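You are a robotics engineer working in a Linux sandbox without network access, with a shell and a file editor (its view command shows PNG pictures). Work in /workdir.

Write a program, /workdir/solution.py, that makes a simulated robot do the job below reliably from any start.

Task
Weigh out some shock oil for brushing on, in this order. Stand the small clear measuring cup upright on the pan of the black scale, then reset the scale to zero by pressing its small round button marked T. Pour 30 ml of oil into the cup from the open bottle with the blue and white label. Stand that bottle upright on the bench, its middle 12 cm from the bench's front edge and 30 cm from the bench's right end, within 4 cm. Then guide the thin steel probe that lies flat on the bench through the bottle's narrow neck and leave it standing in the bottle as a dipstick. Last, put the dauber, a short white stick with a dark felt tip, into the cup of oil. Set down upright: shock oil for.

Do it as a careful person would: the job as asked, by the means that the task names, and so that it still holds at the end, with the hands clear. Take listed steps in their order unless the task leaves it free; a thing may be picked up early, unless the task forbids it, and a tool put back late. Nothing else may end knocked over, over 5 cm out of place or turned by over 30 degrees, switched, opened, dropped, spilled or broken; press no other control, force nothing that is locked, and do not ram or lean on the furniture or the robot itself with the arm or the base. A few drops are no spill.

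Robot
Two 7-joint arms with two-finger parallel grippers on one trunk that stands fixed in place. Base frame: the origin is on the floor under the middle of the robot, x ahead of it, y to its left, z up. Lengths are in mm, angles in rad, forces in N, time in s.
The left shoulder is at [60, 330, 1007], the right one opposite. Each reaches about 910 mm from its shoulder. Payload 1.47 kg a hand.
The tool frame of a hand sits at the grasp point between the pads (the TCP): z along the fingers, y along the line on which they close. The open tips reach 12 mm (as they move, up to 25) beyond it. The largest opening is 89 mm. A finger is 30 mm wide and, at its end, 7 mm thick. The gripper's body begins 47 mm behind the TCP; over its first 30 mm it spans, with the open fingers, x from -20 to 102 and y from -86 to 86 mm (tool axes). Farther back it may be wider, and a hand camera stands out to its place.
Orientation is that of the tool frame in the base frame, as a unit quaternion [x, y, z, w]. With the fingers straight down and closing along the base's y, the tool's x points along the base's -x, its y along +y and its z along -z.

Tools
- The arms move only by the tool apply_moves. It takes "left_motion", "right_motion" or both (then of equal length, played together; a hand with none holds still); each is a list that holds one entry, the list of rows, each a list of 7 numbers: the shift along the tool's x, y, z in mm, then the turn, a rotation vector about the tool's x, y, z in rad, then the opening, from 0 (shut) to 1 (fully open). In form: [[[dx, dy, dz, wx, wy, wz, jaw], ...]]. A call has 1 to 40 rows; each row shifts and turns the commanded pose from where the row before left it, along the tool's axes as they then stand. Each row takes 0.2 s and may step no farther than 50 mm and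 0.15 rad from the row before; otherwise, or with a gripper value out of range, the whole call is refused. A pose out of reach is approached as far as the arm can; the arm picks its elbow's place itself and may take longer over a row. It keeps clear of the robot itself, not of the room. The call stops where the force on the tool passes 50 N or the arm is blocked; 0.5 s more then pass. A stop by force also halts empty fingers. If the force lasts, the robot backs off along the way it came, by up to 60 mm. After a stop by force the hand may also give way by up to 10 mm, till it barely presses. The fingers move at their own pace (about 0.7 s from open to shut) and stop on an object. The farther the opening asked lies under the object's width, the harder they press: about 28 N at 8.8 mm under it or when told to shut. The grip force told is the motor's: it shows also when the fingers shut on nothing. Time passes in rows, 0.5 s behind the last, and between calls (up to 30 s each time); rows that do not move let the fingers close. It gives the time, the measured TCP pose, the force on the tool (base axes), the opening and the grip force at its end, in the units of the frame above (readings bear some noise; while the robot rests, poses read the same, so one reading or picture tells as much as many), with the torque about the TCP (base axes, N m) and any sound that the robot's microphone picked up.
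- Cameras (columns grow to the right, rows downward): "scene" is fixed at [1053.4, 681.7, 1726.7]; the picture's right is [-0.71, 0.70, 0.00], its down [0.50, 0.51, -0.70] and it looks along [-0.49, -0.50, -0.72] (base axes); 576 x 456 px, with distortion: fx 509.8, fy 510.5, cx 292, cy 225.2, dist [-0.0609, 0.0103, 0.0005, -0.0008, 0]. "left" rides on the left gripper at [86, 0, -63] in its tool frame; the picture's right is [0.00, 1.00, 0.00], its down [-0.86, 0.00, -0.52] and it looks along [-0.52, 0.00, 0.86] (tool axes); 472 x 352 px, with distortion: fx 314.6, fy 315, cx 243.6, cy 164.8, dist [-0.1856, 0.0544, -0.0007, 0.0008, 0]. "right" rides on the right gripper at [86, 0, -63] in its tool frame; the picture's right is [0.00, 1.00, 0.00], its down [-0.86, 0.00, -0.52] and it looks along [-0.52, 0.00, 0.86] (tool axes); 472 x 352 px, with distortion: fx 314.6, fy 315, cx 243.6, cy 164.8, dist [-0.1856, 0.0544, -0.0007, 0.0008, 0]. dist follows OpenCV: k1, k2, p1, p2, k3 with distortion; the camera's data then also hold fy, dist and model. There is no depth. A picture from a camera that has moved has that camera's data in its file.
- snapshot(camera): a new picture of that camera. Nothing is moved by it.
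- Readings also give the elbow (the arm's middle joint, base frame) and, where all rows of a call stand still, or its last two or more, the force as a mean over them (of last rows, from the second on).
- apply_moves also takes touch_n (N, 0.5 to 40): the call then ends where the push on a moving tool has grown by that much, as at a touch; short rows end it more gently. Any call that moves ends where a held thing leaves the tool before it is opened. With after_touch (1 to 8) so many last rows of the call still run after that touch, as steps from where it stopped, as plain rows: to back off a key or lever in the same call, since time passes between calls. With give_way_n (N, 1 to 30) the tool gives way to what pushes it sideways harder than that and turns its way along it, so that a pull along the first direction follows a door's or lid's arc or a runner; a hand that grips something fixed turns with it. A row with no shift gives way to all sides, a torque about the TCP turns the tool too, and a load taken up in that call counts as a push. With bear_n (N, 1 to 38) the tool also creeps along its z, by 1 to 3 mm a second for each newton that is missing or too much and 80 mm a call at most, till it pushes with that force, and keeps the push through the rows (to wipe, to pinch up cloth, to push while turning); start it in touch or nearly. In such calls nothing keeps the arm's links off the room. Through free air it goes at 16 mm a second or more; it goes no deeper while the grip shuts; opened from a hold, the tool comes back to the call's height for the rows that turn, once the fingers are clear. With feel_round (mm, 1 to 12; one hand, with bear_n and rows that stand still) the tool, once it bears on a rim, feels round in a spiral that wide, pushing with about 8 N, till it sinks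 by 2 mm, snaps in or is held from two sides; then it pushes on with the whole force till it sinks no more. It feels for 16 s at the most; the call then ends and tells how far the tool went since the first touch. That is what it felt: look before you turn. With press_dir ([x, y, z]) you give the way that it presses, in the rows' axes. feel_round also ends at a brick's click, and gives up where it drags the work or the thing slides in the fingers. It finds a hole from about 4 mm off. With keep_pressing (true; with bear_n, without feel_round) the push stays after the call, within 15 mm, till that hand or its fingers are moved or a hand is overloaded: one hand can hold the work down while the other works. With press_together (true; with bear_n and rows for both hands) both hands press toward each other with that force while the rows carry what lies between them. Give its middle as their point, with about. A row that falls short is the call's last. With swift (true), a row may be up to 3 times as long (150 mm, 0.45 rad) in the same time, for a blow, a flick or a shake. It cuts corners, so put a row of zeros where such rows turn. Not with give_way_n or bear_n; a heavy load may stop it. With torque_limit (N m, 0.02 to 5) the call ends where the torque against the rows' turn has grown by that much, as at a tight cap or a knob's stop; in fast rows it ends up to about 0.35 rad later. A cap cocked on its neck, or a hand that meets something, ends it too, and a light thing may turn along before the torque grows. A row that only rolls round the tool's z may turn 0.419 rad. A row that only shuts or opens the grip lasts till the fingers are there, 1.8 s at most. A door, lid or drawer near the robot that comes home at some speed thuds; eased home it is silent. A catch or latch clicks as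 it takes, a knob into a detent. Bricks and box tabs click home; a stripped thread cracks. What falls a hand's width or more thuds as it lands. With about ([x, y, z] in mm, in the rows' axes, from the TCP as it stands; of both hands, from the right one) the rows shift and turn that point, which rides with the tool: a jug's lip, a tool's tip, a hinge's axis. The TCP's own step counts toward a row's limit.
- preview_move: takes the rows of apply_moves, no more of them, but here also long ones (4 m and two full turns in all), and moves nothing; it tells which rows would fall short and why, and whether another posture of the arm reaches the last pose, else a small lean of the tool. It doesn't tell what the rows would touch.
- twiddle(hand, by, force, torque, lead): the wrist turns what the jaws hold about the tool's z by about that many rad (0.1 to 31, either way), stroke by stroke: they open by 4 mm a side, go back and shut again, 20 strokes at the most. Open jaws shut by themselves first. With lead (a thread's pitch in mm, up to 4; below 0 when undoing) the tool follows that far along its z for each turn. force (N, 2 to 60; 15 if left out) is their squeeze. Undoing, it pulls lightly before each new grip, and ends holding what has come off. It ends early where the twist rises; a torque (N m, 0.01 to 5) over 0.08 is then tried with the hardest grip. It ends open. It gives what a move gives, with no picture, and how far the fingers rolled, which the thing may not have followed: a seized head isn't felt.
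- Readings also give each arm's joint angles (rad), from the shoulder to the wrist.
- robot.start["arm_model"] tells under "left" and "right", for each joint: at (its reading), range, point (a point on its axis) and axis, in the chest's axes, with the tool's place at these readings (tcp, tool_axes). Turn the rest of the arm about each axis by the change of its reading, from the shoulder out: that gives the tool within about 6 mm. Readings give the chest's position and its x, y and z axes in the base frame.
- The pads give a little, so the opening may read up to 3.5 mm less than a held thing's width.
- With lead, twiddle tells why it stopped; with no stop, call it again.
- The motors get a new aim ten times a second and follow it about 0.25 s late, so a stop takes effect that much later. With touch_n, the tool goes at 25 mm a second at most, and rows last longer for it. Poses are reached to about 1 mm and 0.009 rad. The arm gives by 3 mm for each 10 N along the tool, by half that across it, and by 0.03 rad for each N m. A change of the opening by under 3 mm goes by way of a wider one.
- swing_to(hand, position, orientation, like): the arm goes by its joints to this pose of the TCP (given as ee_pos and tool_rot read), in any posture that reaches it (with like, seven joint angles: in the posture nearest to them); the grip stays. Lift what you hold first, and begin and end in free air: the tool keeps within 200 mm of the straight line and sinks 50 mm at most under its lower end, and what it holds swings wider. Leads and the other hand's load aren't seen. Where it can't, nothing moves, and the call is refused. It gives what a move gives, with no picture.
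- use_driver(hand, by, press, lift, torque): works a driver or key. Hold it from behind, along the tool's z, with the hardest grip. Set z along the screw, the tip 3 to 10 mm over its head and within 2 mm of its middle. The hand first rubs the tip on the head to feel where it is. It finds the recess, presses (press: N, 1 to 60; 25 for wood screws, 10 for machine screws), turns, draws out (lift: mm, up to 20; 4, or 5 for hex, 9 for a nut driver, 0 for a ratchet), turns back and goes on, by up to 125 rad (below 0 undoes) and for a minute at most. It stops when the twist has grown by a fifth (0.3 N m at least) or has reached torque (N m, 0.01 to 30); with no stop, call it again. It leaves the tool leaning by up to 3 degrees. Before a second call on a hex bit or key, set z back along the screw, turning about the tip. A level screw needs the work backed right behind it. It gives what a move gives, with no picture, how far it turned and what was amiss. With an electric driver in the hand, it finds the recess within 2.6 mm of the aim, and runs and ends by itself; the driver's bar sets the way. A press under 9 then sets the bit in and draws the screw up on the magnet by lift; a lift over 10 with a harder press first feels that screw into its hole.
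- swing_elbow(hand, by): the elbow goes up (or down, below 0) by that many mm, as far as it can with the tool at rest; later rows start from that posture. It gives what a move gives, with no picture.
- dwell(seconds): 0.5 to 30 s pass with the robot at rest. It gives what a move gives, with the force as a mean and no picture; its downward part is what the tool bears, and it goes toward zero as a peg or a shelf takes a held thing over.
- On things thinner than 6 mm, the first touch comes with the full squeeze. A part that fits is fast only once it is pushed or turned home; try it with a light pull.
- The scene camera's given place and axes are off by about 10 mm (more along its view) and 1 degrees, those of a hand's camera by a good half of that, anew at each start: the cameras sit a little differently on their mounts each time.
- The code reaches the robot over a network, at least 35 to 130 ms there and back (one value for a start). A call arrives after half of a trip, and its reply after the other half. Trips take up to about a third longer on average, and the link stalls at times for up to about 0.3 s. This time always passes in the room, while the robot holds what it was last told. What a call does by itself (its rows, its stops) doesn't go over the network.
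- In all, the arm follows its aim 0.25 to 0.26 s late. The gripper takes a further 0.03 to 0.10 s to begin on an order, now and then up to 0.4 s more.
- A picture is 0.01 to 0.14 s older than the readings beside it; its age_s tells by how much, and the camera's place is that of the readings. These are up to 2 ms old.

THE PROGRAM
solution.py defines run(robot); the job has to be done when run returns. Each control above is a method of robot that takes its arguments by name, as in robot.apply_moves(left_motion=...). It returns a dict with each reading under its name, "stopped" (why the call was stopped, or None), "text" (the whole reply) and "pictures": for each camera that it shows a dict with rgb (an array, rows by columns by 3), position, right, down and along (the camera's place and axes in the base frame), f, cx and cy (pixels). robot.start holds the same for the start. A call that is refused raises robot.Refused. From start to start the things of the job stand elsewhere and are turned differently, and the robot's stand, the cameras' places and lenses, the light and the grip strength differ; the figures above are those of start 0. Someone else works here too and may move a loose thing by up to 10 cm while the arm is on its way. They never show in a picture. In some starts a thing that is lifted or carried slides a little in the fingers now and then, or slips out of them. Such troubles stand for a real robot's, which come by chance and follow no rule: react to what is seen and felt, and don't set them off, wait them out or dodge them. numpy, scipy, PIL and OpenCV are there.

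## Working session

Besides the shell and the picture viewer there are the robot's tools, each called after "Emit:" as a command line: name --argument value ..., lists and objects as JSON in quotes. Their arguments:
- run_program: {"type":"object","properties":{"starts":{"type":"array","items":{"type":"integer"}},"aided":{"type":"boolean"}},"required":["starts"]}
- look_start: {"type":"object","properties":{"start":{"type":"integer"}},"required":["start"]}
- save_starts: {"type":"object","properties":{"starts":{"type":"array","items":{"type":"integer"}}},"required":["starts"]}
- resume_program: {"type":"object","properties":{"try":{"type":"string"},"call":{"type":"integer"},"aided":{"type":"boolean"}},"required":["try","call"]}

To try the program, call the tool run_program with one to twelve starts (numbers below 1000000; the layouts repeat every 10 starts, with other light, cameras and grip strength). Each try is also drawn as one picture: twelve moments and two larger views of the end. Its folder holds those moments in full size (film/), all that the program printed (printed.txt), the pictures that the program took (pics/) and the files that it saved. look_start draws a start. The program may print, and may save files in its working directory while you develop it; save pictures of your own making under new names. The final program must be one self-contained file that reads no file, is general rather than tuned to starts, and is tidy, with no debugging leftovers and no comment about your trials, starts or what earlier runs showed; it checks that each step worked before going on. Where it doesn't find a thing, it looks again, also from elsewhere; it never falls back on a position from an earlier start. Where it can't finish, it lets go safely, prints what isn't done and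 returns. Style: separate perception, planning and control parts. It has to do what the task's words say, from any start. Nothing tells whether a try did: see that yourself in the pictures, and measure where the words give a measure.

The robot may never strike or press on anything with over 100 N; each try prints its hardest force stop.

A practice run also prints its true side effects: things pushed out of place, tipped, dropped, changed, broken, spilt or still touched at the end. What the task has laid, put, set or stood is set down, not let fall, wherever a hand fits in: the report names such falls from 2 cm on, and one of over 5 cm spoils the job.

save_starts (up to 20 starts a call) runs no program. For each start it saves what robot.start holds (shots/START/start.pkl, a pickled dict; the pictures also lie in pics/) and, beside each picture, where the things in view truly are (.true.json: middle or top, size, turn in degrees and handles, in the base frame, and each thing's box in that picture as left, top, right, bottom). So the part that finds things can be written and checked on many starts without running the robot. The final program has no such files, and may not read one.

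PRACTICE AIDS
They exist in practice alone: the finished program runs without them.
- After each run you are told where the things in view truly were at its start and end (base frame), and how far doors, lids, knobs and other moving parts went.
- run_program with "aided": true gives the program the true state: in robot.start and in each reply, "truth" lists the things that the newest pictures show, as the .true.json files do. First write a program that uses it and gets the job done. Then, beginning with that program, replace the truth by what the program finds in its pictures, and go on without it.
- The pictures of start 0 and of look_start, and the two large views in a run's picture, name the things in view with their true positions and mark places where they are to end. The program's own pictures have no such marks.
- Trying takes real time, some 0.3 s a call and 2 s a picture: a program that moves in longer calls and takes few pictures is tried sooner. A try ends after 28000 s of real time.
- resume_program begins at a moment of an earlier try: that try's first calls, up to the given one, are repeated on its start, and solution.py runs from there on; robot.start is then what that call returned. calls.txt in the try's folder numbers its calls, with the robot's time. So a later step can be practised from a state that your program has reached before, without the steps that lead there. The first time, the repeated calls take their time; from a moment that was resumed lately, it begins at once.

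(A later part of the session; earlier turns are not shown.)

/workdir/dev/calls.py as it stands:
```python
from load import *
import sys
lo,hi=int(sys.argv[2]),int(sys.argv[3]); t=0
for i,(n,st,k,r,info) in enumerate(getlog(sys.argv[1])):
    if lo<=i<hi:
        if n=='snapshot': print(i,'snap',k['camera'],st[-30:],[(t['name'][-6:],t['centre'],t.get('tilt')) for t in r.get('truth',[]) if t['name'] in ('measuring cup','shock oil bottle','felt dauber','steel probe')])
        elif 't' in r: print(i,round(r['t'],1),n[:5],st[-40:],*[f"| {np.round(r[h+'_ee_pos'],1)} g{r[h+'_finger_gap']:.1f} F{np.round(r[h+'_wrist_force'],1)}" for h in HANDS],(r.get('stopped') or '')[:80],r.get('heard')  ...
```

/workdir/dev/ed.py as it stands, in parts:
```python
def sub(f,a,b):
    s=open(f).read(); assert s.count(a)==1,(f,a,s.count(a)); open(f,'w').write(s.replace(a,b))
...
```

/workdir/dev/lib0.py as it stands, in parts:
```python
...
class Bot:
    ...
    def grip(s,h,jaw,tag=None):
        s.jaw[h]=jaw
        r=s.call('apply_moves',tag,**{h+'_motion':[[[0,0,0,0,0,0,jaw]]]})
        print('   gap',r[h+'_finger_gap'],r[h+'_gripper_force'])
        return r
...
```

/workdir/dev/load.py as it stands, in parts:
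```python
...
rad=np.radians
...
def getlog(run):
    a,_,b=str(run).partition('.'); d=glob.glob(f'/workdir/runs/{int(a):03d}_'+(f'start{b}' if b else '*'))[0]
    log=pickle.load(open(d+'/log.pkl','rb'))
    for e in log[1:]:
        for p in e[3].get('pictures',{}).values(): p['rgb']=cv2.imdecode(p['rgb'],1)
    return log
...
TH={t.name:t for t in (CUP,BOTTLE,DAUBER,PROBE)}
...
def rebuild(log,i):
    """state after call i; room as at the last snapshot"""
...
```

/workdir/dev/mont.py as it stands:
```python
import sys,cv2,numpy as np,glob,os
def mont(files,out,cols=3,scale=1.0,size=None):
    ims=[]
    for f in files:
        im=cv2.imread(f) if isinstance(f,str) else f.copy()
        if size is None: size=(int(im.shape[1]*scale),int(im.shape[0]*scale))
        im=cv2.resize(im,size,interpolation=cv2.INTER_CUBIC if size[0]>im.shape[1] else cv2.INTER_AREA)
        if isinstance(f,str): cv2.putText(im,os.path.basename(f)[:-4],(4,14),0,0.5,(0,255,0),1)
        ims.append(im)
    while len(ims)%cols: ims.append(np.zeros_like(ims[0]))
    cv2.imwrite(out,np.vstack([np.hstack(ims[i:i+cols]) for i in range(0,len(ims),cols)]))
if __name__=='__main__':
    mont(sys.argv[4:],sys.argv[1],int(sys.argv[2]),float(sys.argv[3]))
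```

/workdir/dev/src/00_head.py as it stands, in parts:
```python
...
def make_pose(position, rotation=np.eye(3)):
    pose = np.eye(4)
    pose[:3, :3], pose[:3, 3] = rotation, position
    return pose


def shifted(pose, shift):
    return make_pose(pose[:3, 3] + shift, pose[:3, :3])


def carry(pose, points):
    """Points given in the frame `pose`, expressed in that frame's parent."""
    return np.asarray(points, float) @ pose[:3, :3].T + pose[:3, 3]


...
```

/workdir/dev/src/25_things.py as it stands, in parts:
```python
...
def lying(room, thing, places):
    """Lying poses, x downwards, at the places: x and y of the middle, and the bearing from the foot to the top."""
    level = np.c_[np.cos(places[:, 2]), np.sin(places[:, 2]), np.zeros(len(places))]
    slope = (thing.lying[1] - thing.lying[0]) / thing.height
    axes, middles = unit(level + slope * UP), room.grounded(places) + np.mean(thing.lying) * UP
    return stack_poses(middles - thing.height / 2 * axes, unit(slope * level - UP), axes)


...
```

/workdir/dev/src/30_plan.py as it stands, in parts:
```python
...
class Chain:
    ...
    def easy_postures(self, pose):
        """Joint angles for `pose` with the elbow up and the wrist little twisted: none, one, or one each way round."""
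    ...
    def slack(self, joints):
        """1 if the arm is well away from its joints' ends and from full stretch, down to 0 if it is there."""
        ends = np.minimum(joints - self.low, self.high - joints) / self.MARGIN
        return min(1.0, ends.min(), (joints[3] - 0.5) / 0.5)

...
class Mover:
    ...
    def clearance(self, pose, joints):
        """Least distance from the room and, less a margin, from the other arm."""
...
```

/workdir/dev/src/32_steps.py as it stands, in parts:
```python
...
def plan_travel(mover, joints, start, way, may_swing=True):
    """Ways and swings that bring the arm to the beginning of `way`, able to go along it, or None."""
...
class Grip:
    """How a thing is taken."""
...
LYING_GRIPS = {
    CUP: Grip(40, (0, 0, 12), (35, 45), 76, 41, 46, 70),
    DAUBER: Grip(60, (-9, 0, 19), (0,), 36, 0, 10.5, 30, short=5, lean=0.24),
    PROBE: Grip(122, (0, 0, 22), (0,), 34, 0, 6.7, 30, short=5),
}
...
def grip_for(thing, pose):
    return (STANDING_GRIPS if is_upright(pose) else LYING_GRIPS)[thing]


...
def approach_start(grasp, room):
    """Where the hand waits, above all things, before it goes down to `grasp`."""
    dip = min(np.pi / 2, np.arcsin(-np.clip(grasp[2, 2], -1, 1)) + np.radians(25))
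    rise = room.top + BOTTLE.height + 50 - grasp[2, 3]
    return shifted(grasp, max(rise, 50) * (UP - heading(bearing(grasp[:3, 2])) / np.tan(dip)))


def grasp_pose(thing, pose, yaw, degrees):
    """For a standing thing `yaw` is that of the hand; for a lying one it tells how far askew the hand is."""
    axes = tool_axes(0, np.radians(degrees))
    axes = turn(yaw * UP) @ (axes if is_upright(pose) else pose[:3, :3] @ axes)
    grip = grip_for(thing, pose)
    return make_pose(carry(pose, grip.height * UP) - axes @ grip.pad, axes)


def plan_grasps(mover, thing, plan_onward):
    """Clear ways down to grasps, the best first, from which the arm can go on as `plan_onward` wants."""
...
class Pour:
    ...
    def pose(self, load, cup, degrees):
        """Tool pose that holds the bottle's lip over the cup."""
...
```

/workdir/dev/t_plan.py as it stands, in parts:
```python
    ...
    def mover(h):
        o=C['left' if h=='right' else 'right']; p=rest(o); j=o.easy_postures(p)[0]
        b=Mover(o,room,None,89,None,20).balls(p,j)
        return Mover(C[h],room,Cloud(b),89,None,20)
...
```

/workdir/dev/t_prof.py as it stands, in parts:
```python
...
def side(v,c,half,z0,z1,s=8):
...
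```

```bash
cd /workdir; head -20 runs/015_start12/printed.txt; cd dev; python calls.py 15.12 50 80 | cut -c1-230
```

```text
  [49] refused swing_to it found no way there; nothing moved
  [103] pour_oil/bring/travel/move: Mishap: the left arm stopped: stopped in row 9 (left hand): the held thing left the tool; the commanded pose is now the measured one.
  [119] miss bottle
  [139] miss bottle
  [155] miss bottle
  [160] survey/park/travel/move: Mishap: the bottle was not found.
  [171] miss bottle
  [176] refused swing_to it found no way there; nothing moved
  [190] miss bottle
  [206] miss bottle
  [211] survey/park/travel/move: Mishap: the bottle was not found.
  [222] miss bottle
  [242] miss bottle
  [258] miss bottle
  [263] survey/park/travel/move: Mishap: the bottle was not found.
  [274] miss bottle
  [294] miss bottle
  [310] miss bottle
  [315] survey/park/travel/move: Mishap: the bottle was not found.
  [326] miss bottle
50 snap right survey/look/view [('ng cup', [662.0, 175.0, 885.0], 0), ('bottle', [783.0, 186.0, 909.0], 0), (' probe', [626.0, -320.0, 863.0], 89), ('dauber', [724.0, 343.0, 895.0], 0)]
51 113.3 apply survey/park/travel/move | [ 478.1  263.7 1027.4] g88.8 F[ 0.5 -0.9  0.2] | [ 418.9 -381.1 1120.2] g88.8 F[-0.9  0.1  0.8]  
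52 114.6 apply survey/park/travel/move | [ 480.   263.4 1061.3] g88.8 F[-0.3  0.7  0.6] | [ 419.1 -380.9 1120.1] g88.8 F[-0.2 -0.4 -0.1]  
53 117.6 swing survey/park/travel/swing | [ 419.7  380.6 1140.4] g88.8 F[0.5 0.  0.2] | [ 419.  -380.5 1120.1] g88.8 F[ 0.3 -0.2  0.3]  
54 118.8 apply survey/park/travel/move | [ 418.8  380.  1121.3] g88.8 F[-0.3  0.6  0.9] | [ 419.  -380.7 1120. ] g88.8 F[ 0.6 -0.9 -0.1]  
55 129.5 apply stand_cup_on_pan/pick/travel/move | [ 663.2  172.  1008.5] g76.0 F[-0.9  0.5 -0.2] | [ 419.  -380.7 1120.1] g88.8 F[0.8 0.5 0.5]  
56 snap left cup_on_pan/pick/reach_for/view [('ng cup', [662.0, 175.0, 885.0], 0), ('bottle', [783.0, 186.0, 909.0], 0), (' probe', [626.0, -320.0, 863.0], 89), ('dauber', [724.0, 343.0, 895.0], 0)]
57 131.4 apply stand_cup_on_pan/pick/reach_for/move | [662.4 176.6 954.3] g76.0 F[-0.3 -0.2 -0.4] | [ 419.  -380.7 1120. ] g88.8 F[-0.5  0.9  0. ]  
58 snap left cup_on_pan/pick/reach_for/view [('ng cup', [662.0, 175.0, 885.0], 0), ('bottle', [783.0, 186.0, 909.0], 0), (' probe', [626.0, -320.0, 863.0], 89), ('dauber', [724.0, 343.0, 895.0], 0)]
59 134.3 apply stand_cup_on_pan/pick/reach_for/move | [662.1 177.3 907.4] g76.0 F[-0.6  0.1  0.4] | [ 419.  -380.7 1120. ] g88.8 F[ 0.1 -0.3  0.2]  
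60 snap left cup_on_pan/pick/reach_for/view [('ng cup', [662.0, 175.0, 885.0], 0), ('bottle', [783.0, 186.0, 909.0], 0), (' probe', [626.0, -320.0, 863.0], 89), ('dauber', [724.0, 343.0, 895.0], 0)]
61 136.2 apply stand_cup_on_pan/pick/set_opening | [662.1 177.3 907.9] g47.6 F[0.6 0.5 0.1] | [ 419.  -380.7 1120. ] g88.8 F[-0.7 -0.9  0.7]  
62 137.9 apply stand_cup_on_pan/pick/move | [663.  177.4 952.1] g47.6 F[ 0.4  0.  -0.2] | [ 419.  -380.7 1120. ] g88.8 F[ 1.2 -0.1  0.4]  
63 snap left stand_cup_on_pan/pick/view [('ng cup', [664.0, 177.0, 929.0], 0), ('bottle', [783.0, 186.0, 909.0], 0), (' probe', [626.0, -320.0, 863.0], 89), ('dauber', [724.0, 343.0, 895.0], 0)]
64 141.9 apply stand_cup_on_pan/bring/travel/move | [686.3  -1.2 955.7] g47.6 F[-0.4 -0.4  1.3] | [ 419.  -380.7 1120.1] g88.8 F[ 0.  -0.2  0.4]  
65 snap left stand_cup_on_pan/view [('ng cup', [687.0, -2.0, 933.0], 1), ('bottle', [783.0, 186.0, 909.0], 0), (' probe', [626.0, -320.0, 863.0], 89), ('dauber', [724.0, 343.0, 895.0], 0)]
66 144.4 apply stand_cup_on_pan/stand/move | [687.2   0.6 932. ] g47.6 F[-0.5  0.2 -0.5] | [ 419.  -380.7 1120. ] g88.8 F[-0.3  0.   0.5]  
67 145.1 apply stand_cup_on_pan/stand/trim | [686.    0.4 933.1] g47.6 F[-1.1 -0.6 -0.7] | [ 419.1 -380.7 1120. ] g88.8 F[ 0.5  0.1 -0.2]  
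68 145.9 apply stand_cup_on_pan/stand/trim | [687.1   1.4 932. ] g47.6 F[ 1.5 -0.2 -0.5] | [ 419.  -380.7 1120. ] g88.8 F[-0.5  0.5 -0.3]  
69 148.8 apply stand_cup_on_pan/stand/touch | [686.7   2.5 926. ] g47.6 F[ 0.8  0.  -0.2] | [ 419.  -380.7 1120. ] g88.8 F[-0.4  1.5  0.3] stopped in row 11 (left hand): the force on the tool changed by as much as was a 
70 149.8 apply stand_cup_on_pan/let_go/set_opening | [686.7   2.5 925.9] g70.3 F[ 0.3 -0.1 -0.1] | [ 419.  -380.7 1120. ] g88.8 F[ 0.  -0.1  0.3]  
71 152.1 apply stand_cup_on_pan/let_go/move | [ 687.6    2.  1008.6] g70.3 F[ 0.2  0.2 -0.3] | [ 419.  -380.7 1120. ] g88.8 F[ 0.1 -0.6  0.3]  
72 155.7 apply stand_cup_on_pan/park/travel/move | [ 422.3  380.3 1120. ] g70.3 F[-0.3  0.   0.6] | [ 419.1 -380.6 1120. ] g88.8 F[-0.6  0.1 -0.7]  
73 157.2 apply up_on_pan/look_at_scale/look/travel/move | [ 422.4  380.1 1120.1] g70.3 F[ 0.6 -0.3  0. ] | [ 418.7 -380.5 1139.4] g88.8 F[ 0.3 -0.1 -0.3]  
74 159.8 swing p_on_pan/look_at_scale/look/travel/swing | [ 422.4  380.1 1120.2] g70.3 F[ 0.2 -0.4 -0.6] | [ 523.1  -64.3 1060.4] g88.8 F[ 1.  -0.5 -0.4]  
75 161.6 apply up_on_pan/look_at_scale/look/travel/move | [ 422.4  380.1 1120.1] g70.3 F[-0.2  0.4 -0.5] | [523.2 -64.1 948.3] g88.8 F[0.  0.8 0.8]  
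76 snap right on_pan/look_at_scale/look/view [('ng cup', [687.0, 2.0, 903.0], 0), ('bottle', [783.0, 186.0, 909.0], 0), (' probe', [626.0, -320.0, 863.0], 89), ('dauber', [724.0, 343.0, 895.0], 0)]
77 164.2 apply park/travel/move | [ 422.5  380.  1120.1] g70.3 F[ 0.4 -0.6  1.1] | [ 523.4  -64.4 1060.6] g88.8 F[0.5 0.7 0.1]  
78 166.8 swing park/travel/swing | [ 422.5  380.  1120.1] g70.3 F[ 0.9  0.9 -0.5] | [ 419.8 -379.7 1140.9] g88.8 F[-0.1  0.3 -1. ]  
79 168.0 apply park/travel/move | [ 422.4  380.  1120.1] g70.3 F[-0.9 -0.9 -0.2] | [ 419.8 -380.3 1120.5] g88.8 F[ 0.7 -0.4  0.4]  
```

View /workdir/runs/015_start12/film.png

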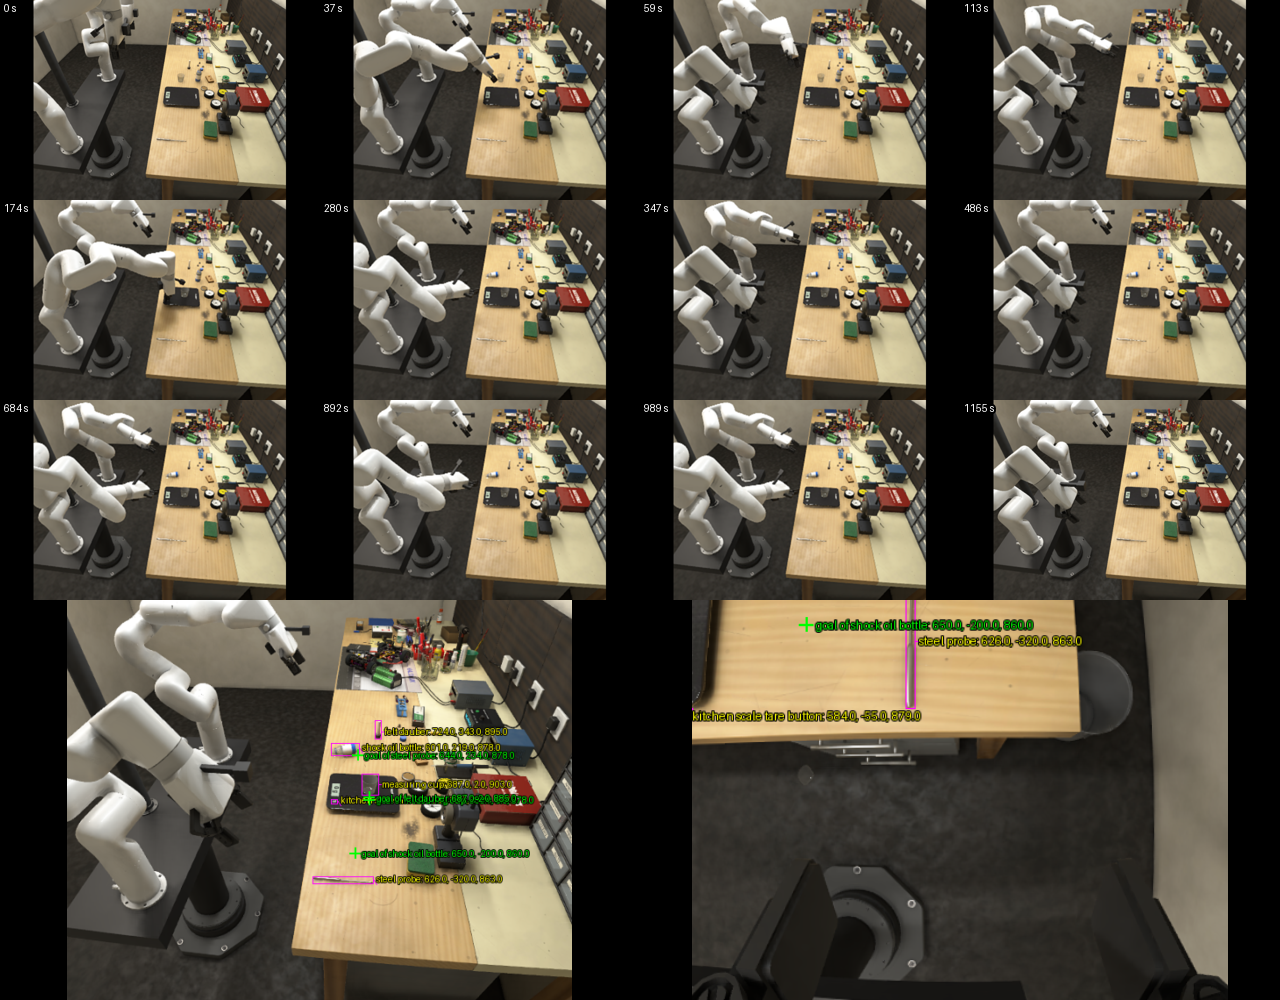

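```bash
cd /workdir; sed -n 44,56p runs/015_start12/calls.txt; echo; cat runs/016_start12/calls.txt | tail -12; ls runs/016_start12 runs/016_start12/*/
```

```text
44 81.3 s apply_moves
45 81.4 s snapshot
46 83.5 s apply_moves
47 83.5 s snapshot
48 85.7 s apply_moves
49 90.7 s apply_moves
50 90.7 s snapshot
51 113.3 s apply_moves
52 114.6 s apply_moves
53 117.6 s swing_to
54 118.8 s apply_moves
55 129.5 s apply_moves
56 129.6 s snapshot

100 220.3 s apply_moves
101 222.1 s apply_moves
102 222.2 s snapshot
103 230.9 s apply_moves
104 230.9 s snapshot
105 232.0 s dwell
106 232.0 s snapshot
107 233.1 s dwell
108 233.1 s snapshot
109 234.2 s dwell
110 234.2 s snapshot
111 235.3 s dwell
runs/016_start12:
calls.txt
film
film.png
pics
printed.txt
solution.py

runs/016_start12/film/:
00_0s.png
01_19s.png
02_31s.png
03_47s.png
04_64s.png
05_83s.png
06_113s.png
07_141s.png
08_169s.png
09_212s.png
10_232s.png
11_235s.png

runs/016_start12/pics/:
131_left.json
131_left.png
133_scene.json
133_scene.png
135_scene.json
135_scene.png
137_scene.json
137_scene.png
```

View /workdir/runs/016_start12/film.png

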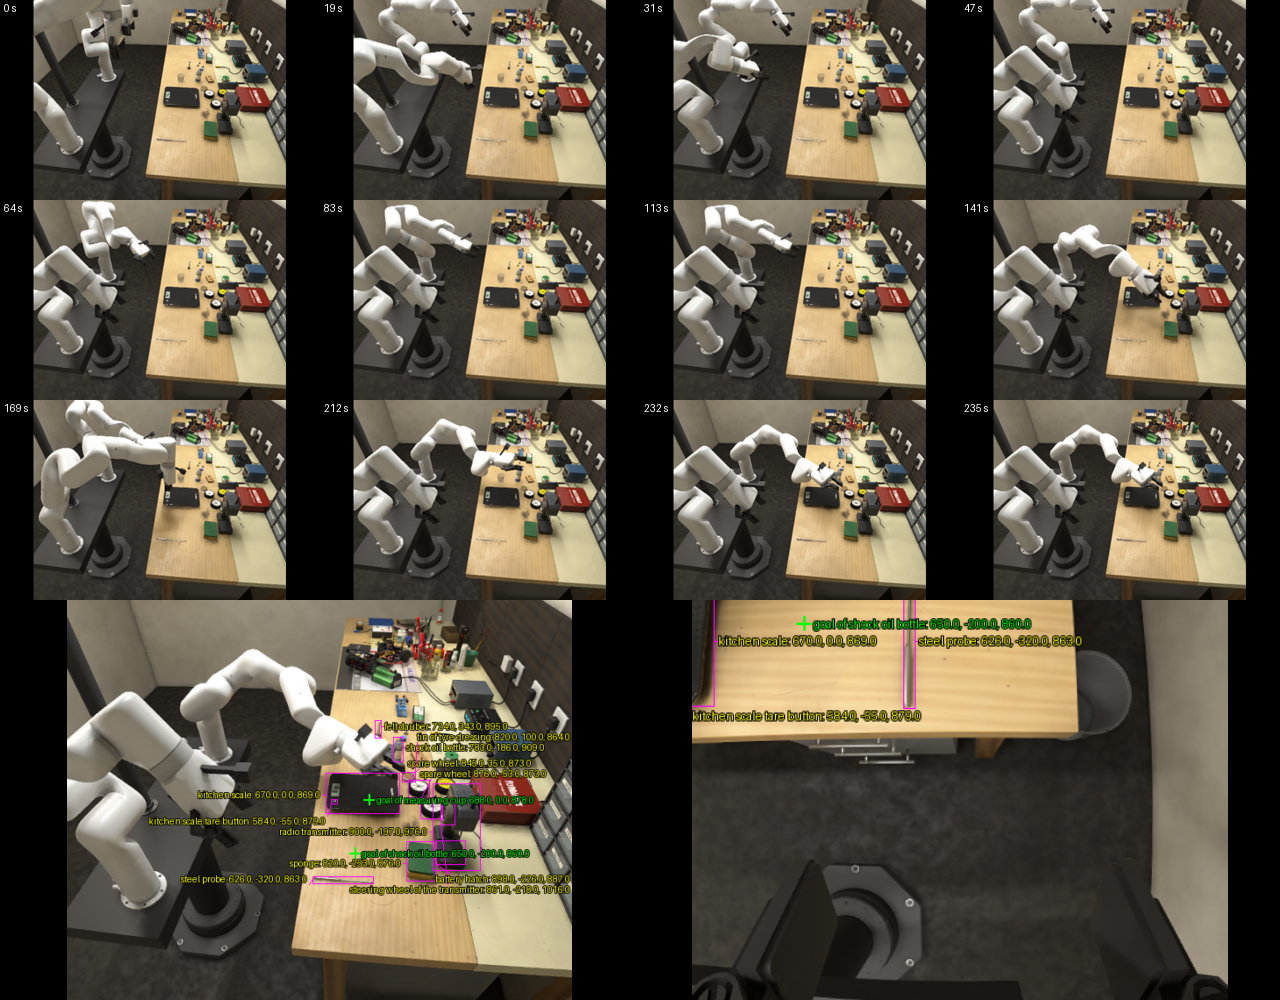

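```bash
cd /workdir/dev; cat src/20_view.py src/25_things.py
```

```text
# ======================================================================================
# Perception: cameras
# ======================================================================================

class View:
    """A picture with its camera. `mount` corrects the camera's given place and axes.

    `tones` holds for each pixel its yellowness, its log brightness, and how far the camera sees there.
    """

    def __init__(self, picture, mount=np.zeros(6)):
        self.rgb = picture["rgb"].astype(np.float32)
        left, _, right = np.linalg.svd(np.column_stack([picture[axis] for axis in ("right", "down", "along")]))
        self.given = make_pose(picture["position"], left @ right)
        self.focal = np.array([picture["f"], picture.get("fy", picture["f"])])
        self.centre = np.array([picture["cx"], picture["cy"]])
        self.distortion = np.array(picture.get("dist", np.zeros(5)), float)
        smooth = cv2.GaussianBlur(self.rgb, (0, 0), 0.7)
        sight = np.pad(np.full_like(smooth[2:-2, 2:-2, 0], 5000), 2)
        self.tones = np.dstack([yellowness(smooth), np.log(smooth[..., 1] + 10), sight])
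        self.remount(mount)

    def remount(self, mount):
        self.mount = mount
        self.pose = self.given @ make_pose(mount[:3], turn(mount[3:]))
        self.eye = self.pose[:3, 3]

    def project(self, points):
        local = (np.asarray(points, float) - self.eye) @ self.pose[:3, :3]
        depth = np.maximum(local[..., 2], 1e-3)
        x, y = np.clip(local[..., 0] / depth, -9, 9), np.clip(local[..., 1] / depth, -9, 9)
        k1, k2, p1, p2, k3 = self.distortion
        square = np.minimum(x * x + y * y, 1.5)
        gain = 1 + square * (k1 + square * (k2 + square * k3))
        bent = [x * gain + 2 * p1 * x * y + p2 * (square + 2 * x * x),
                y * gain + 2 * p2 * x * y + p1 * (square + 2 * y * y)]
        return np.stack(bent, -1) * self.focal + self.centre

    def rays(self, pixels):
        matrix = np.array([[self.focal[0], 0, self.centre[0]], [0, self.focal[1], self.centre[1]], [0, 0, 1]])
        flat = cv2.undistortPointsIter(np.asarray(pixels, float).reshape(-1, 1, 2), matrix, self.distortion,
                                       None, None, (cv2.TERM_CRITERIA_COUNT, 15, 0)).reshape(-1, 2)
        return unit(np.c_[flat, np.ones(len(flat))] @ self.pose[:3, :3].T)

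    def on_level(self, pixels, height):
        rays = self.rays(pixels)
        return self.eye + rays * (height - self.eye[2]) / rays[:, 2:]

    def pixel_size(self, point):
        return np.linalg.norm(point - self.eye) / self.focal[0]

    def sample(self, image, points):
        """Values of `image` where a two-dimensional array of points shows; zero outside the picture."""
        return look_up(image, self.project(points))

    def behind(self, balls):
        """This view with nothing seen through the balls (x, y, z, radius)."""
        sight, depths = self.tones[..., 2].copy(), self.depth(balls[:, :3])
        pixels, radii = self.project(balls[:, :3]).astype(int).tolist(), np.maximum(balls[:, 3] + 2, 4.5)
        for i in np.argsort(-depths):
            if depths[i] > radii[i] + 20:
                cv2.circle(sight, pixels[i], int(radii[i] * self.focal[0] / depths[i]) + 1, depths[i], -1)
        view = copy.copy(self)
        view.tones = np.dstack([self.tones[..., :2], np.minimum(sight, self.tones[..., 2])])
        return view

    def wood(self):
        """Yellowness and log brightness of the bench top."""
        tones = self.tones[::4, ::4, :2].reshape(-1, 2)
        woody = (tones[:, 0] > 0.32) & (tones[:, 1] > np.percentile(tones[:, 1], 90) - 0.8)
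        return np.median(tones[woody], axis=0) if woody.any() else np.array([0.5, 5.3])

    def depth(self, points):
        return (points - self.eye) @ self.pose[:3, 2]

    def covers(self, points, margin):
        """True for the points that lie within about `margin` of the camera's field."""
        local = (points - self.eye) @ self.pose[:3, :3]
        return np.all(np.abs(local[:, :2]) < 1.15 * local[:, 2:] * self.centre / self.focal + margin, axis=1)

    def shows(self, points):
        """True where a two-dimensional array of points is in the picture and not behind the robot."""
        depths = self.depth(points)
        return (depths > 15) & (self.sample(self.tones, points)[..., 2] > depths)


def look_up(image, pixels):
    pixels = pixels.astype(np.float32)
    return cv2.remap(image, pixels[..., 0], pixels[..., 1], cv2.INTER_LINEAR)


def level_grid(frame, xs, ys):
    """Points on the plane z = 0 of `frame`: rows go with `xs` and columns with `ys`."""
    x, y = np.meshgrid(xs, ys, indexing="ij")
    return carry(frame, np.stack([x, y, np.zeros_like(x)], -1))


def yellowness(rgb):
    return np.log((rgb[..., 0] + 10) / (rgb[..., 2] + 10))



# ======================================================================================
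# Perception: cup, bottle, dauber and probe
# ======================================================================================

@dataclass(frozen=True)
class Part:
    """A length of a thing whose outline shows in pictures."""
    low: float
    high: float
    step: tuple            # typical change of yellowness and of log brightness into it; 0 where there is no rule
    tones: tuple           # its least and greatest yellowness and log brightness, less those of the wood
    kind: str = "solid"    # of a "sleeve" only the near side shows; of a "clear" part both ends show all round
    sides: int = 5         # points on each side of the outline
    rounds: int = 16       # points on each end
    depth: float = np.inf  # how far inwards its colour reaches

    def contrast(self, inside, outside):
        """From -1 to 1: how well the change across the outline suits this part."""
        best = np.max([(inside - outside)[..., i] / step for i, step in enumerate(self.step) if step], axis=0)
        return best / (1 + np.abs(best))

    def has_tones(self, tones, wood):
        least, greatest = np.transpose(self.tones) + wood
        return np.all((tones[..., :2] > least) & (tones[..., :2] < greatest), axis=-1)


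BLUE, WHITE = ((-2, -0.45), (-1.5, 0)), ((-0.55, -0.1), (-0.7, 0.5))
PARTS = {
    CUP: (Part(0, 50, (-0.08, 0.2), ((-0.26, -0.04), (-0.7, 0)), "clear", sides=7, rounds=24),),
    BOTTLE: (Part(82, 85, (-0.3, 0), BLUE, sides=0, rounds=24, depth=1.4),
             Part(11, 24, (-0.3, 0), BLUE, "sleeve", sides=2), Part(27, 56, (-0.1, 0.3), WHITE, rounds=0)),
    DAUBER: (Part(0, 12.5, (0, -0.3), ((-0.35, 0.1), (-1.7, -0.4)), sides=2),
             Part(20, 70, (-0.1, 0.3), WHITE, sides=8, rounds=8)),
    PROBE: (Part(0, 76, (-0.12, -0.2), ((-0.5, 0), (-1.5, 0.3)), sides=14, rounds=8, depth=1.2),
            Part(84, 148, (-0.12, -0.2), ((-0.55, 0), (-1.5, 0.5)), sides=12, rounds=12, depth=3)),
}
FAINTEST = {CUP: 0.27, BOTTLE: 0.25, DAUBER: 0.2, PROBE: 0.27}  # least likeness of a thing that is there


def outline(thing, part, eyes):
    """For each eye, in the thing's frame: points, outward directions there, and which are on the outline."""
    eyes = eyes[:, None]
    low_radius, high_radius = thing.radius([part.low, part.high])
    slope = (high_radius - low_radius) / (part.high - part.low)
    aside, towards = np.hypot(eyes[..., 0], eyes[..., 1]), np.arctan2(eyes[..., 1], eyes[..., 0])
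    cosine = (low_radius + slope * (eyes[..., 2] - part.low)) / aside
    grazing = np.arccos(np.clip(cosine, -1, 1))

    def on_wall(angles, heights):
        radial = np.stack([np.cos(angles), np.sin(angles), np.zeros_like(angles)], -1)
        heights = np.reshape(heights, (-1, 1))
        return radial * (low_radius + slope * (heights - part.low)) + heights * UP, radial

    heights = part.low + (np.arange(part.sides) + 0.5) / max(part.sides, 1) * (part.high - part.low)
    points, radial = on_wall(towards + grazing * np.repeat([-1, 1], part.sides), np.tile(heights, 2))
    pieces = [(points, radial, np.broadcast_to(np.abs(cosine) < 1, points.shape[:2]))]
    angles = np.linspace(-np.pi, np.pi, part.rounds, endpoint=False)
    near = np.abs(angles) < grazing
    for height, way in ((part.low, -1), (part.high, 1)) if part.rounds else ():
        points, radial = on_wall(towards + angles, height)
        outward = unit(np.cross(np.cross(UP, radial), eyes - points))
        outward *= np.sign(np.sum(outward * (way * UP if part.kind == "sleeve" else radial), -1, keepdims=True))
        shown = {"solid": near != (way * (eyes[..., 2] - height) > 0), "sleeve": near, "clear": near | True}
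        pieces.append((points, outward, shown[part.kind]))
    return [np.concatenate(each, axis=1) for each in zip(*pieces)]


def match(thing, poses, views, slack, strict):
    """The summed contrast along each part's outline, and the number of its points seen, for each pose.

    The outline may be off by `slack`. With `strict`, a point counts only if it has the part's own tones.
    """
    totals, counts = np.zeros((2, len(poses), len(PARTS[thing])))
    for view in views:
        near = np.flatnonzero(view.covers(poses[:, :3, 3] + thing.height / 2 * poses[:, :3, 2], thing.height))
        for some in np.array_split(near, len(near) // 2000 + 1) if len(near) else ():
            axes, feet = poses[some, :3, :3].transpose(0, 2, 1), poses[some, None, :3, 3]
            eyes = np.sum(axes * (view.eye - feet), -1)
            for i, part in enumerate(PARTS[thing]):
                points, outward, shown = outline(thing, part, eyes)
                points, outward = points @ axes + feet, outward @ axes
                depths = view.depth(points)
                step = np.maximum(slack, 1.2 * depths / view.focal[0])[..., None]
                inside = view.sample(view.tones, points - np.minimum(step, part.depth) * outward)
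                outside = view.sample(view.tones, points + step * outward)
                shown = shown & (depths > 15) & (np.minimum(inside[..., 2], outside[..., 2]) > depths)
                contrast = part.contrast(inside, outside)
                if strict:
                    contrast = np.where(part.has_tones(inside, view.wood), contrast, -0.1)
                totals[some, i] += np.sum(contrast * shown, axis=1)
                counts[some, i] += shown.sum(axis=1)
    return totals, counts


def likeness(thing, poses, views, slack=0.0, strict=False):
    """From -1 to 1 for each pose; the few points of a hardly seen outline count for little."""
    totals, counts = match(thing, poses, views, slack, strict)
    return totals.sum(axis=1) / (counts.sum(axis=1) + 12)


def certainty(thing, pose, views):
    """How well the least convincing part of the thing shows at `pose`, in its own tones."""
    totals, counts = match(thing, pose[None], views, 2.0, True)
    return np.min(totals / (counts + 5))


def refine(thing, views, to_poses, values, steps, strain=lambda trials: 0):
    """Search ever finer grids round `values`, which `to_poses` turns into poses. Returns the rating and the values."""
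    offsets = np.array(list(itertools.product((0, -1, 1, -2, 2), repeat=len(values)))) * steps
    for share in (1, 0.5, 0.25):
        trials = values + share * offsets
        ratings = likeness(thing, to_poses(trials), views, 1.5 * share) - strain(trials)
        values = trials[np.argmax(ratings)]
    return ratings.max(), values


def peaks(ratings, places, count, apart=12):
    """The best few of the places, whose first two values are a position, that lie apart from each other."""
    ratings = ratings.copy()
    for _ in range(count):
        best = places[np.argmax(ratings)]
        ratings[np.linalg.norm(places[:, :2] - best[:2], axis=1) < apart] = -np.inf
        yield best


def stack_poses(positions, x_axes, z_axes):
    poses = np.tile(np.eye(4), (len(positions), 1, 1))
    poses[:, :3, 0], poses[:, :3, 1], poses[:, :3, 2], poses[:, :3, 3] = (
        x_axes, np.cross(z_axes, x_axes), z_axes, positions)
    return poses


def standing(room, places):
    """Upright poses at the places (x, y)."""
    return stack_poses(room.grounded(np.pad(places, ((0, 0), (0, 1)))), heading(0), UP)


def lying(room, thing, places):
    """Lying poses, x downwards, at the places: x and y of the middle, and the bearing from the foot to the top."""
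    level = np.c_[np.cos(places[:, 2]), np.sin(places[:, 2]), np.zeros(len(places))]
    slope = (thing.lying[1] - thing.lying[0]) / thing.height
    axes, middles = unit(level + slope * UP), room.grounded(places) + np.mean(thing.lying) * UP
    return stack_poses(middles - thing.height / 2 * axes, unit(slope * level - UP), axes)


def is_upright(pose):
    return pose[2, 2] > 0.9


def grid_round(centre, reach, step):
    span = np.arange(-reach, reach + 1e-6, step)
    return np.array(list(itertools.product(span, span))) + centre[:2]


def standing_candidates(thing, views, room):
    to_poses = functools.partial(standing, room)
    places = room.work_area(4).reshape(-1, 3)[:, :2]
    for place in peaks(likeness(thing, to_poses(places), views, 3.0, strict=True), places, 6):
        yield to_poses(refine(thing, views, to_poses, place, 1.5)[1][None])[0]


def lying_candidates(thing, views, room):
    """Match the thing's shape from above, turned every way, with a map of what differs from the wood."""
    grid = room.work_area(2) + np.mean(thing.lying) * UP
    shown = np.array([view.shows(grid) for view in views])
    odd = [np.clip(((view.wood - view.sample(view.tones, grid)[..., :2]) / [0.15, 0.6]).max(axis=-1), 0, 1)
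           for view in views]
    odd = np.float32(np.sum(odd * shown, axis=0) / np.maximum(shown.sum(axis=0), 1))
    span = 2.0 * np.arange(-(thing.height // 4 + 8), thing.height // 4 + 9)
    patch = level_grid(make_pose(np.zeros(3), room.scale[:3, :3]), span, span)
    yaws = np.arange(0, 2 * np.pi, 7 / thing.height)
    scores = []
    for yaw in yaws:
        along, across = patch @ heading(yaw), patch @ heading(yaw + np.pi / 2)
        beyond = np.maximum(np.abs(across) - thing.radius(along + thing.height / 2), np.abs(along) - thing.height / 2)
        inside, round_it = np.clip(0.5 - beyond / 2, 0, 1), (beyond > 3) & (beyond < 10)
        shape = np.float32(inside / inside.sum() - 2 * round_it / round_it.sum())
        scores.append(cv2.filter2D(odd, -1, shape, borderType=cv2.BORDER_REPLICATE))
    places = np.c_[grid.reshape(-1, 3)[:, :2], yaws[np.argmax(scores, axis=0).ravel()]]
    for place in peaks(np.max(scores, axis=0).ravel(), places, 3, thing.height):
        yield track_lying(thing, views, room, place)[1]


def track_lying(thing, views, room, place):
    to_poses, steps = functools.partial(lying, room, thing), np.array([1.5, 1.5, 3 / thing.height])
    trials = np.array([[*spot, place[2] + spin * steps[2]]
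                       for spot in grid_round(place, 15, 3) for spin in range(-6, 7, 2)])
    best = trials[np.argmax(likeness(thing, to_poses(trials), views, 3.0))]
    rating, place = refine(thing, views, to_poses, best, steps)
    return rating, to_poses(place[None])[0]


def track_standing(thing, views, room, place, reach=18):
    to_poses, places = functools.partial(standing, room), grid_round(place, reach, 3)
    starts = peaks(likeness(thing, to_poses(places), views, 3.0), places, 3)
    rating, place = max((refine(thing, views, to_poses, each, 1.5) for each in starts), key=rating_of)
    return rating, to_poses(place[None])[0]


def track_thing(thing, views, room, pose):
    """The thing's pose near `pose`, or None if it does not show there."""
    if is_upright(pose):
        rating, pose = track_standing(thing, views, room, pose[:3, 3])
    else:
        middle = carry(pose, thing.height / 2 * UP)
        rating, pose = track_lying(thing, views, room, np.append(middle[:2], bearing(pose[:3, 2])))
    return pose if rating > FAINTEST[thing] else None


def find_thing(thing, views, room):
    """The thing's pose anywhere on the work area, standing or lying, or None."""
    searches = {BOTTLE: [standing_candidates], PROBE: [lying_candidates]}
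    for candidates in searches.get(thing, [standing_candidates, lying_candidates]):
        rated = [(certainty(thing, pose, views), pose) for pose in candidates(thing, views, room)]
        rating, pose = max(rated, key=rating_of)
        if rating > 0.31:
            return pose
    return None


def find_on_pan(thing, views, room):
    """The pose of a thing that stands anywhere on the pan, where it has other tones than on the wood, or None."""
    rating, pose = track_standing(thing, views, room, carry(room.scale, PAN), reach=75)
    return pose if rating > 0.36 else None


def find_probe_in_bottle(views, bottle):
    """The pose of the probe if its handle stands out of the neck of the bottle at the pose `bottle`, else None."""
    offsets, leans = grid_round(np.zeros(2), 4.5, 1.5), grid_round(np.zeros(2), 0.25, 0.05)
    axes = np.tile(unit(np.c_[leans, np.ones(len(leans))]), (len(offsets), 1))
    mouths = carry(bottle, BOTTLE.height * UP) + np.repeat(np.pad(offsets, ((0, 0), (0, 1))), len(leans), axis=0)
    poses = stack_poses(mouths - (BOTTLE.height - 2) * axes, unit(np.cross([0, 1, 0], axes)), axes)
    totals, counts = match(PROBE, poses, views, 1.5, strict=False)
    ratings = totals[:, -1] / (counts[:, -1] + 5)
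    return poses[np.argmax(ratings)] if ratings.max() > 0.33 else None


def track_held(thing, views, tool, held):
    """The pose in the tool frame, near `held`, of a thing that may have slid or turned between the pads, or None."""
    pivot = carry(held, np.dot(15 * UP - held[:3, 3], held[:3, 2]) * UP)

    def to_poses(trials):  # a trial holds shifts along the thing, across it and towards a pad, and a turn
        turns = Rotation.from_rotvec(np.outer(trials[:, 3], [0, 1, 0])).as_matrix()
        feet = pivot + trials[:, [1, 2, 0]] @ held[:3, :3].T + turns @ (held[:3, 3] - pivot)
        return tool @ stack_poses(feet, turns @ held[:3, 0], turns @ held[:3, 2])

    def strain(trials):
        return np.abs(trials) @ [0.0005, 0, 0.004, 0.25] + 0.001 * trials[:, 1] ** 2

    steps = np.array([1.5, 1.5, 1.0, 1.5 / thing.height])
    spins = np.linspace(-0.36, 0.36, 2 * (thing.height // 10) + 1)
    trials = np.array(list(itertools.product(np.arange(-48, 13, 3), np.arange(-9, 10, 3), [0], spins)))
    starts = peaks(likeness(thing, to_poses(trials), views, 2.5) - strain(trials), trials, 2)
    rating, values = max((refine(thing, views, to_poses, each, steps, strain) for each in [np.zeros(4), *starts]),
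                         key=rating_of)
    if rating < 0.18:
        return None
    if rating < likeness(thing, (tool @ held)[None], views, 1.0)[0] + 0.02:
        return held
    return np.linalg.inv(tool) @ to_poses(values[None])[0]
```

```bash
cd /workdir/dev; cat ed.py mkdata.py pd.py t_s1.py; ls -la data; df -h /workdir | tail -1
```

```text
def sub(f,a,b):
    s=open(f).read(); assert s.count(a)==1,(f,a,s.count(a)); open(f,'w').write(s.replace(a,b))
def between(f,a,b,new):
    s=open(f).read(); i=s.index(a); j=s.index(b,i) if b else len(s); open(f,'w').write(s[:i]+new+s[j:])
from load import *
import sys
def dataset(run):
    log=getlog(run); b=log[0][3]; chest=make_pose(b["chest position"], np.array(b["chest axes"]).T); C={h:Chain(b['arm_model'][h],chest) for h in HANDS}
    T={t['name']:t for t in b.get('truth',[])}; out=[]
    for i,(n,st,k,r,info) in enumerate(log):
        if i: T.update({t['name']:t for t in r.get('truth',[])})
        if n=='snapshot' and info and 'calibrate' not in st:
            c=k['camera']; balls=[]
            for h in HANDS:
                hb=hand_balls(round(info['gap'][h])); balls+=[np.c_[carry(info['pose'][h],hb[:,:3]),hb[:,3]],C[h].balls(info['joints'][h])]
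            if 'tilt_bottle/view' in st and i%7: continue
            out.append(dict(run=run,i=i,st=st,cam=c,pic=r['pictures'][c],mount=info['mount'][c],balls=np.vstack(balls).astype(np.float32),info=info,
                truth={n:dict(T[n]) for n in list(NAMES.values())+['bench front'] if n in T},seen=[t['name'] for t in r.get('truth',[])]))
    return out
os.makedirs('data',exist_ok=True)
for run in sys.argv[1:]:
    d=dataset(run); pickle.dump(d,open(f'data/{run}.pkl','wb')); print(run,len(d))
from load import *
RUNS=[os.path.basename(f)[:-4] for f in sorted(glob.glob('/workdir/dev/data/*.pkl'))]
def data(run): return pickle.load(open(f'/workdir/dev/data/{run}.pkl','rb'))
def V(d): return View(d['pic'],d['mount']).behind(d['balls'].astype(float))
def room_of(d):
    r=Room(d['info']['scale']); b=d['truth']['bench front']['top']; r.bench=make_pose([b[0]-125,b[1]-600,r.top]); return r
def tpos(d,T): return np.array(d['truth'][NAMES[T]]['centre'])
def surveys(D):
    out=[]; cur=[]
    for d in D:
        if 'survey' in d['st']:
            cur.append(d)
            if len(cur)==3: out.append(cur); cur=[]
    return out
def draw(v,T,pose,im,z=1):
    for part in PARTS[T]:
        p,o,s=outline(T,part,carry(np.linalg.inv(pose),v.eye)[None]); P=carry(pose,p[0]); sh=v.shows(P[None])[0]
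        for q,a in zip(v.project(P[s[0]]),sh[s[0]]): cv2.circle(im,(int((q[0]+.5)*z),int((q[1]+.5)*z)),1,(0,0,255) if a else (0,255,255),-1)
from pd import *
def tp_probe(d):
    t=d['truth']['steel probe']; return np.array([*t['centre'][:2],rad(t['yaw']-90)])
def perr(pose,d):
    c=carry(pose,75*UP)[:2]-tp_probe(d)[:2]; return np.r_[c,np.degrees((bearing(pose[:3,2])-tp_probe(d)[2]+np.pi)%(2*np.pi)-np.pi)]
if __name__=='__main__':
  for run in RUNS:
    for S in surveys(data(run))[:1]:
        views=[V(d) for d in S]; room=room_of(S[0]); out=[run]
        for T,cand in ((BOTTLE,standing_candidates),(DAUBER,standing_candidates),(CUP,standing_candidates),(PROBE,lying_candidates),(DAUBER,lying_candidates),(CUP,lying_candidates)):
            t=time.time(); F=sorted([(certainty(T,p,views),p) for p in cand(T,views,room)],key=lambda e:-e[0]); tp=tpos(S[-1],T)[:2]
            e=[np.linalg.norm(carry(p,T.height/2*UP)[:2]-tp) for r,p in F]
            good=[(r,p,x) for (r,p),x in zip(F,e) if x<8]; bad=[(r,p) for (r,p),x in zip(F,e) if x>=25]
            out.append(f"{T.name} "+(f"{good[0][0]:.2f} {good[0][2]:.1f}" if good else '')+(str(perr(F[0][1],S[-1])) if T is PROBE else '')+(f" | {bad[0][0]:.2f}" if bad else '')+('!' if e[0]>8 and good else '')+f" {time.time()-t:.0f}s")
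            if good and cand is standing_candidates: views=[v.behind(T.balls(good[0][1])) for v in views]
        print(*out,sep='  ')
total 308736
drwxr-xr-x 2 agent agent     4096 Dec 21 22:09 .
drwxr-xr-x 4 agent agent     4096 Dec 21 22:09 ..
-rw-r--r-- 1 agent agent 32938979 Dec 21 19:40 11.2.pkl
-rw-r--r-- 1 agent agent 23375951 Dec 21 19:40 11.6.pkl
-rw-r--r-- 1 agent agent 27626839 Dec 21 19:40 12.16.pkl
-rw-r--r-- 1 agent agent  4781963 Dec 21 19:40 12.3.pkl
-rw-r--r-- 1 agent agent 25500793 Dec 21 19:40 12.4.pkl
-rw-r--r-- 1 agent agent 25500643 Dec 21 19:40 12.5.pkl
-rw-r--r-- 1 agent agent 29219719 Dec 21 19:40 12.7.pkl
-rw-r--r-- 1 agent agent 29219127 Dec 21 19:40 12.8.pkl
-rw-r--r-- 1 agent agent 21251854 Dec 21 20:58 14.3.pkl
-rw-r--r-- 1 agent agent 26564542 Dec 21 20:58 14.6.pkl
-rw-r--r-- 1 agent agent 21783096 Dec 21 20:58 14.9.pkl
-rw-r--r-- 1 agent agent 10625239 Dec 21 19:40 8.pkl
-rw-r--r-- 1 agent agent 20188908 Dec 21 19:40 9.0.pkl
-rw-r--r-- 1 agent agent 17531849 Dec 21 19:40 9.1.pkl
/dev/vda        252G  2.3G   79G   3% /
```

```bash
cd /workdir/dev; cp -r src src_015; python - <<'E'
from ed import *
sub('src/32_steps.py','''    CUP: Grip(40, (0, 0, 12), (35, 45), 76, 41, 46, 70),
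''','''    CUP: Grip(40, (0, 0, 12), (35, 45), 76, 41, 46, 70),
    BOTTLE: Grip(50, (0, 0, 15), (27, 35), 66, 20, 34.7, 66),
''')
E
cat > t_ly.py <<'E'
from load import *
import sys
log=getlog('15.12'); w=rebuild(log,92); room=w.room
base=dict(room.things); place=carry(room.bench,BOTTLE_PLACE); pan=carry(room.scale,PAN)
print([a.pose[:3,3] for a in w.arms],pan,place)
def plan_for(T):
    if T is CUP: return functools.partial(plan_set_downs, foot=pan, hover=30)
    if T is BOTTLE: return functools.partial(plan_set_downs, foot=place, hover=45)
    if T is PROBE: return functools.partial(plan_set_downs, foot=place+3*UP, hover=125, into=(BOTTLE,))
    return functools.partial(plan_set_downs, foot=pan+2*UP, hover=70, into=(CUP,))
SP={CUP:[(-30,150),(60,250)],BOTTLE:[(0,-170),(-60,-260)],DAUBER:[(-30,150),(60,300)],PROBE:[(-30,-320),(60,-290)]}
for name in sys.argv[1:]:
  T=TH[name]
  for sp in SP[T]:
    out=[]; t0=time.time()
    for yaw in range(0,360,30):
        room.things=dict(base)
        if T in (PROBE,DAUBER): room.things[BOTTLE]=make_pose(place)
        room.things[T]=lying(room,T,np.array([[*(pan[:2]+sp),rad(yaw)]]))[0]
        res=''
        for arm in sorted(w.arms,key=lambda a:np.linalg.norm(room.things[T][:3,3]-a.chain.shoulder)):
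            m=w.mover(arm); ok=False; n=0
            for way in itertools.islice(plan_grasps(m,T,plan_for(T)),12):
                n+=1
                if plan_travel(m,arm.joints,arm.aim,way): ok=True; break
            res+=arm.side[0] if ok else ('t' if n else '-')
            if ok: break
        out.append(f'{yaw}:{res}')
    print(name,sp,*out,round(time.time()-t0),'s',flush=True)
E
(timeout 550 python t_ly.py cup bottle > ../tmp/a.txt 2>&1 &  timeout 550 python t_ly.py dauber probe > ../tmp/b.txt 2>&1; wait); cat ../tmp/a.txt ../tmp/b.txt
```

```text
[array([ 422.4,  380. , 1120.1]), array([ 420.6, -381. , 1120.3])] [687.06   0.86 878.67] [ 644.38 -197.24  860.67]
cup (-30, 150) 0:-- 30:-- 60:l 90:l 120:l 150:l 180:l 210:l 240:l 270:l 300:-- 330:-- 27 s
cup (60, 250) 0:-- 30:-- 60:-- 90:l 120:l 150:l 180:l 210:l 240:-- 270:-- 300:-- 330:-- 32 s
bottle (0, -170) 0:-- 30:-- 60:-- 90:r 120:r 150:r 180:r 210:r 240:r 270:r 300:r 330:-- 34 s
bottle (-60, -260) 0:-- 30:-- 60:r 90:r 120:r 150:r 180:r 210:r 240:r 270:r 300:r 330:r 34 s
[array([ 422.4,  380. , 1120.1]), array([ 420.6, -381. , 1120.3])] [687.06   0.86 878.67] [ 644.38 -197.24  860.67]
dauber (-30, 150) 0:-- 30:l 60:l 90:l 120:l 150:l 180:l 210:l 240:l 270:l 300:l 330:-- 19 s
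dauber (60, 300) 0:-- 30:-- 60:-- 90:-- 120:l 150:l 180:l 210:l 240:l 270:-- 300:-- 330:-- 20 s
probe (-30, -320) 0:r 30:r 60:r 90:-- 120:r 150:r 180:r 210:r 240:r 270:r 300:r 330:r 20 s
probe (60, -290) 0:-- 30:-- 60:-- 90:-- 120:r 150:r 180:r 210:r 240:r 270:-- 300:-- 330:-- 19 s
```

```bash
cd /workdir/dev; cat > t_ly2.py <<'E'
exec(open('t_ly.py').read().split("for name in")[0])
print(w.arms[0].chain.low,w.arms[0].chain.high)
for T,sp,yaw in ((DAUBER,(-30,150),0),(DAUBER,(60,300),0),(DAUBER,(60,300),90),(DAUBER,(60,300),270),(PROBE,(-30,-320),90),(PROBE,(60,-290),0),(BOTTLE,(0,-170),0),(BOTTLE,(0,-170),60),(CUP,(-30,150),0),(CUP,(60,250),270)):
    room.things=dict(base)
    if T in (PROBE,DAUBER): room.things[BOTTLE]=make_pose(place)
    pose=room.things[T]=lying(room,T,np.array([[*(pan[:2]+sp),rad(yaw)]]))[0]
    arm=w.nearest(pose[:3,3]); grip=grip_for(T,pose); m=w.mover(arm).but(gap=grip.gap,clutter=0,skip=(T,))
    g=shifted(grasp_pose(T,pose,0,grip.pitches[0]),grip.short*UP); s=approach_start(g,room)
    print(T.name,sp,yaw,'clear',round(m.clearance(s,None)),round(m.clearance(g,None)),'start',[(j,round(m.chain.slack(j),2)) for j in m.chain.easy_postures(s)],'grasp',[(j[3],round(m.chain.slack(j),2)) for j in m.chain.easy_postures(g)])
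E
python t_ly2.py
```

```text
[array([ 422.4,  380. , 1120.1]), array([ 420.6, -381. , 1120.3])] [687.06   0.86 878.67] [ 644.38 -197.24  860.67]
[-3.05 -2.02 -3.05 -0.05 -3.05 -1.66 -3.05] [3.05 2.06 3.05 3.16 3.05 3.11 3.05]
dauber (-30, 150) 0 clear 112 5 start [] grasp [(np.float64(1.0297678844536058), 1.0)]
dauber (60, 300) 0 clear 49 5 start [] grasp []
dauber (60, 300) 90 clear 110 5 start [] grasp [(np.float64(0.9437904846493227), np.float64(0.89))]
dauber (60, 300) 270 clear 110 5 start [] grasp [(np.float64(0.8830708943147694), np.float64(0.77))]
probe (-30, -320) 90 clear 57 -8 start [(array([ 0.09,  0.44,  0.01,  1.33, -0.  ,  1.36, -1.47]), 1.0)] grasp [(np.float64(1.5804759292811528), 1.0)]
probe (60, -290) 0 clear 54 6 start [] grasp []
bottle (0, -170) 0 clear 83 7 start [] grasp []
bottle (0, -170) 60 clear 103 7 start [] grasp []
cup (-30, 150) 0 clear 60 -5 start [] grasp []
cup (60, 250) 270 clear 37 -13 start [] grasp []
```

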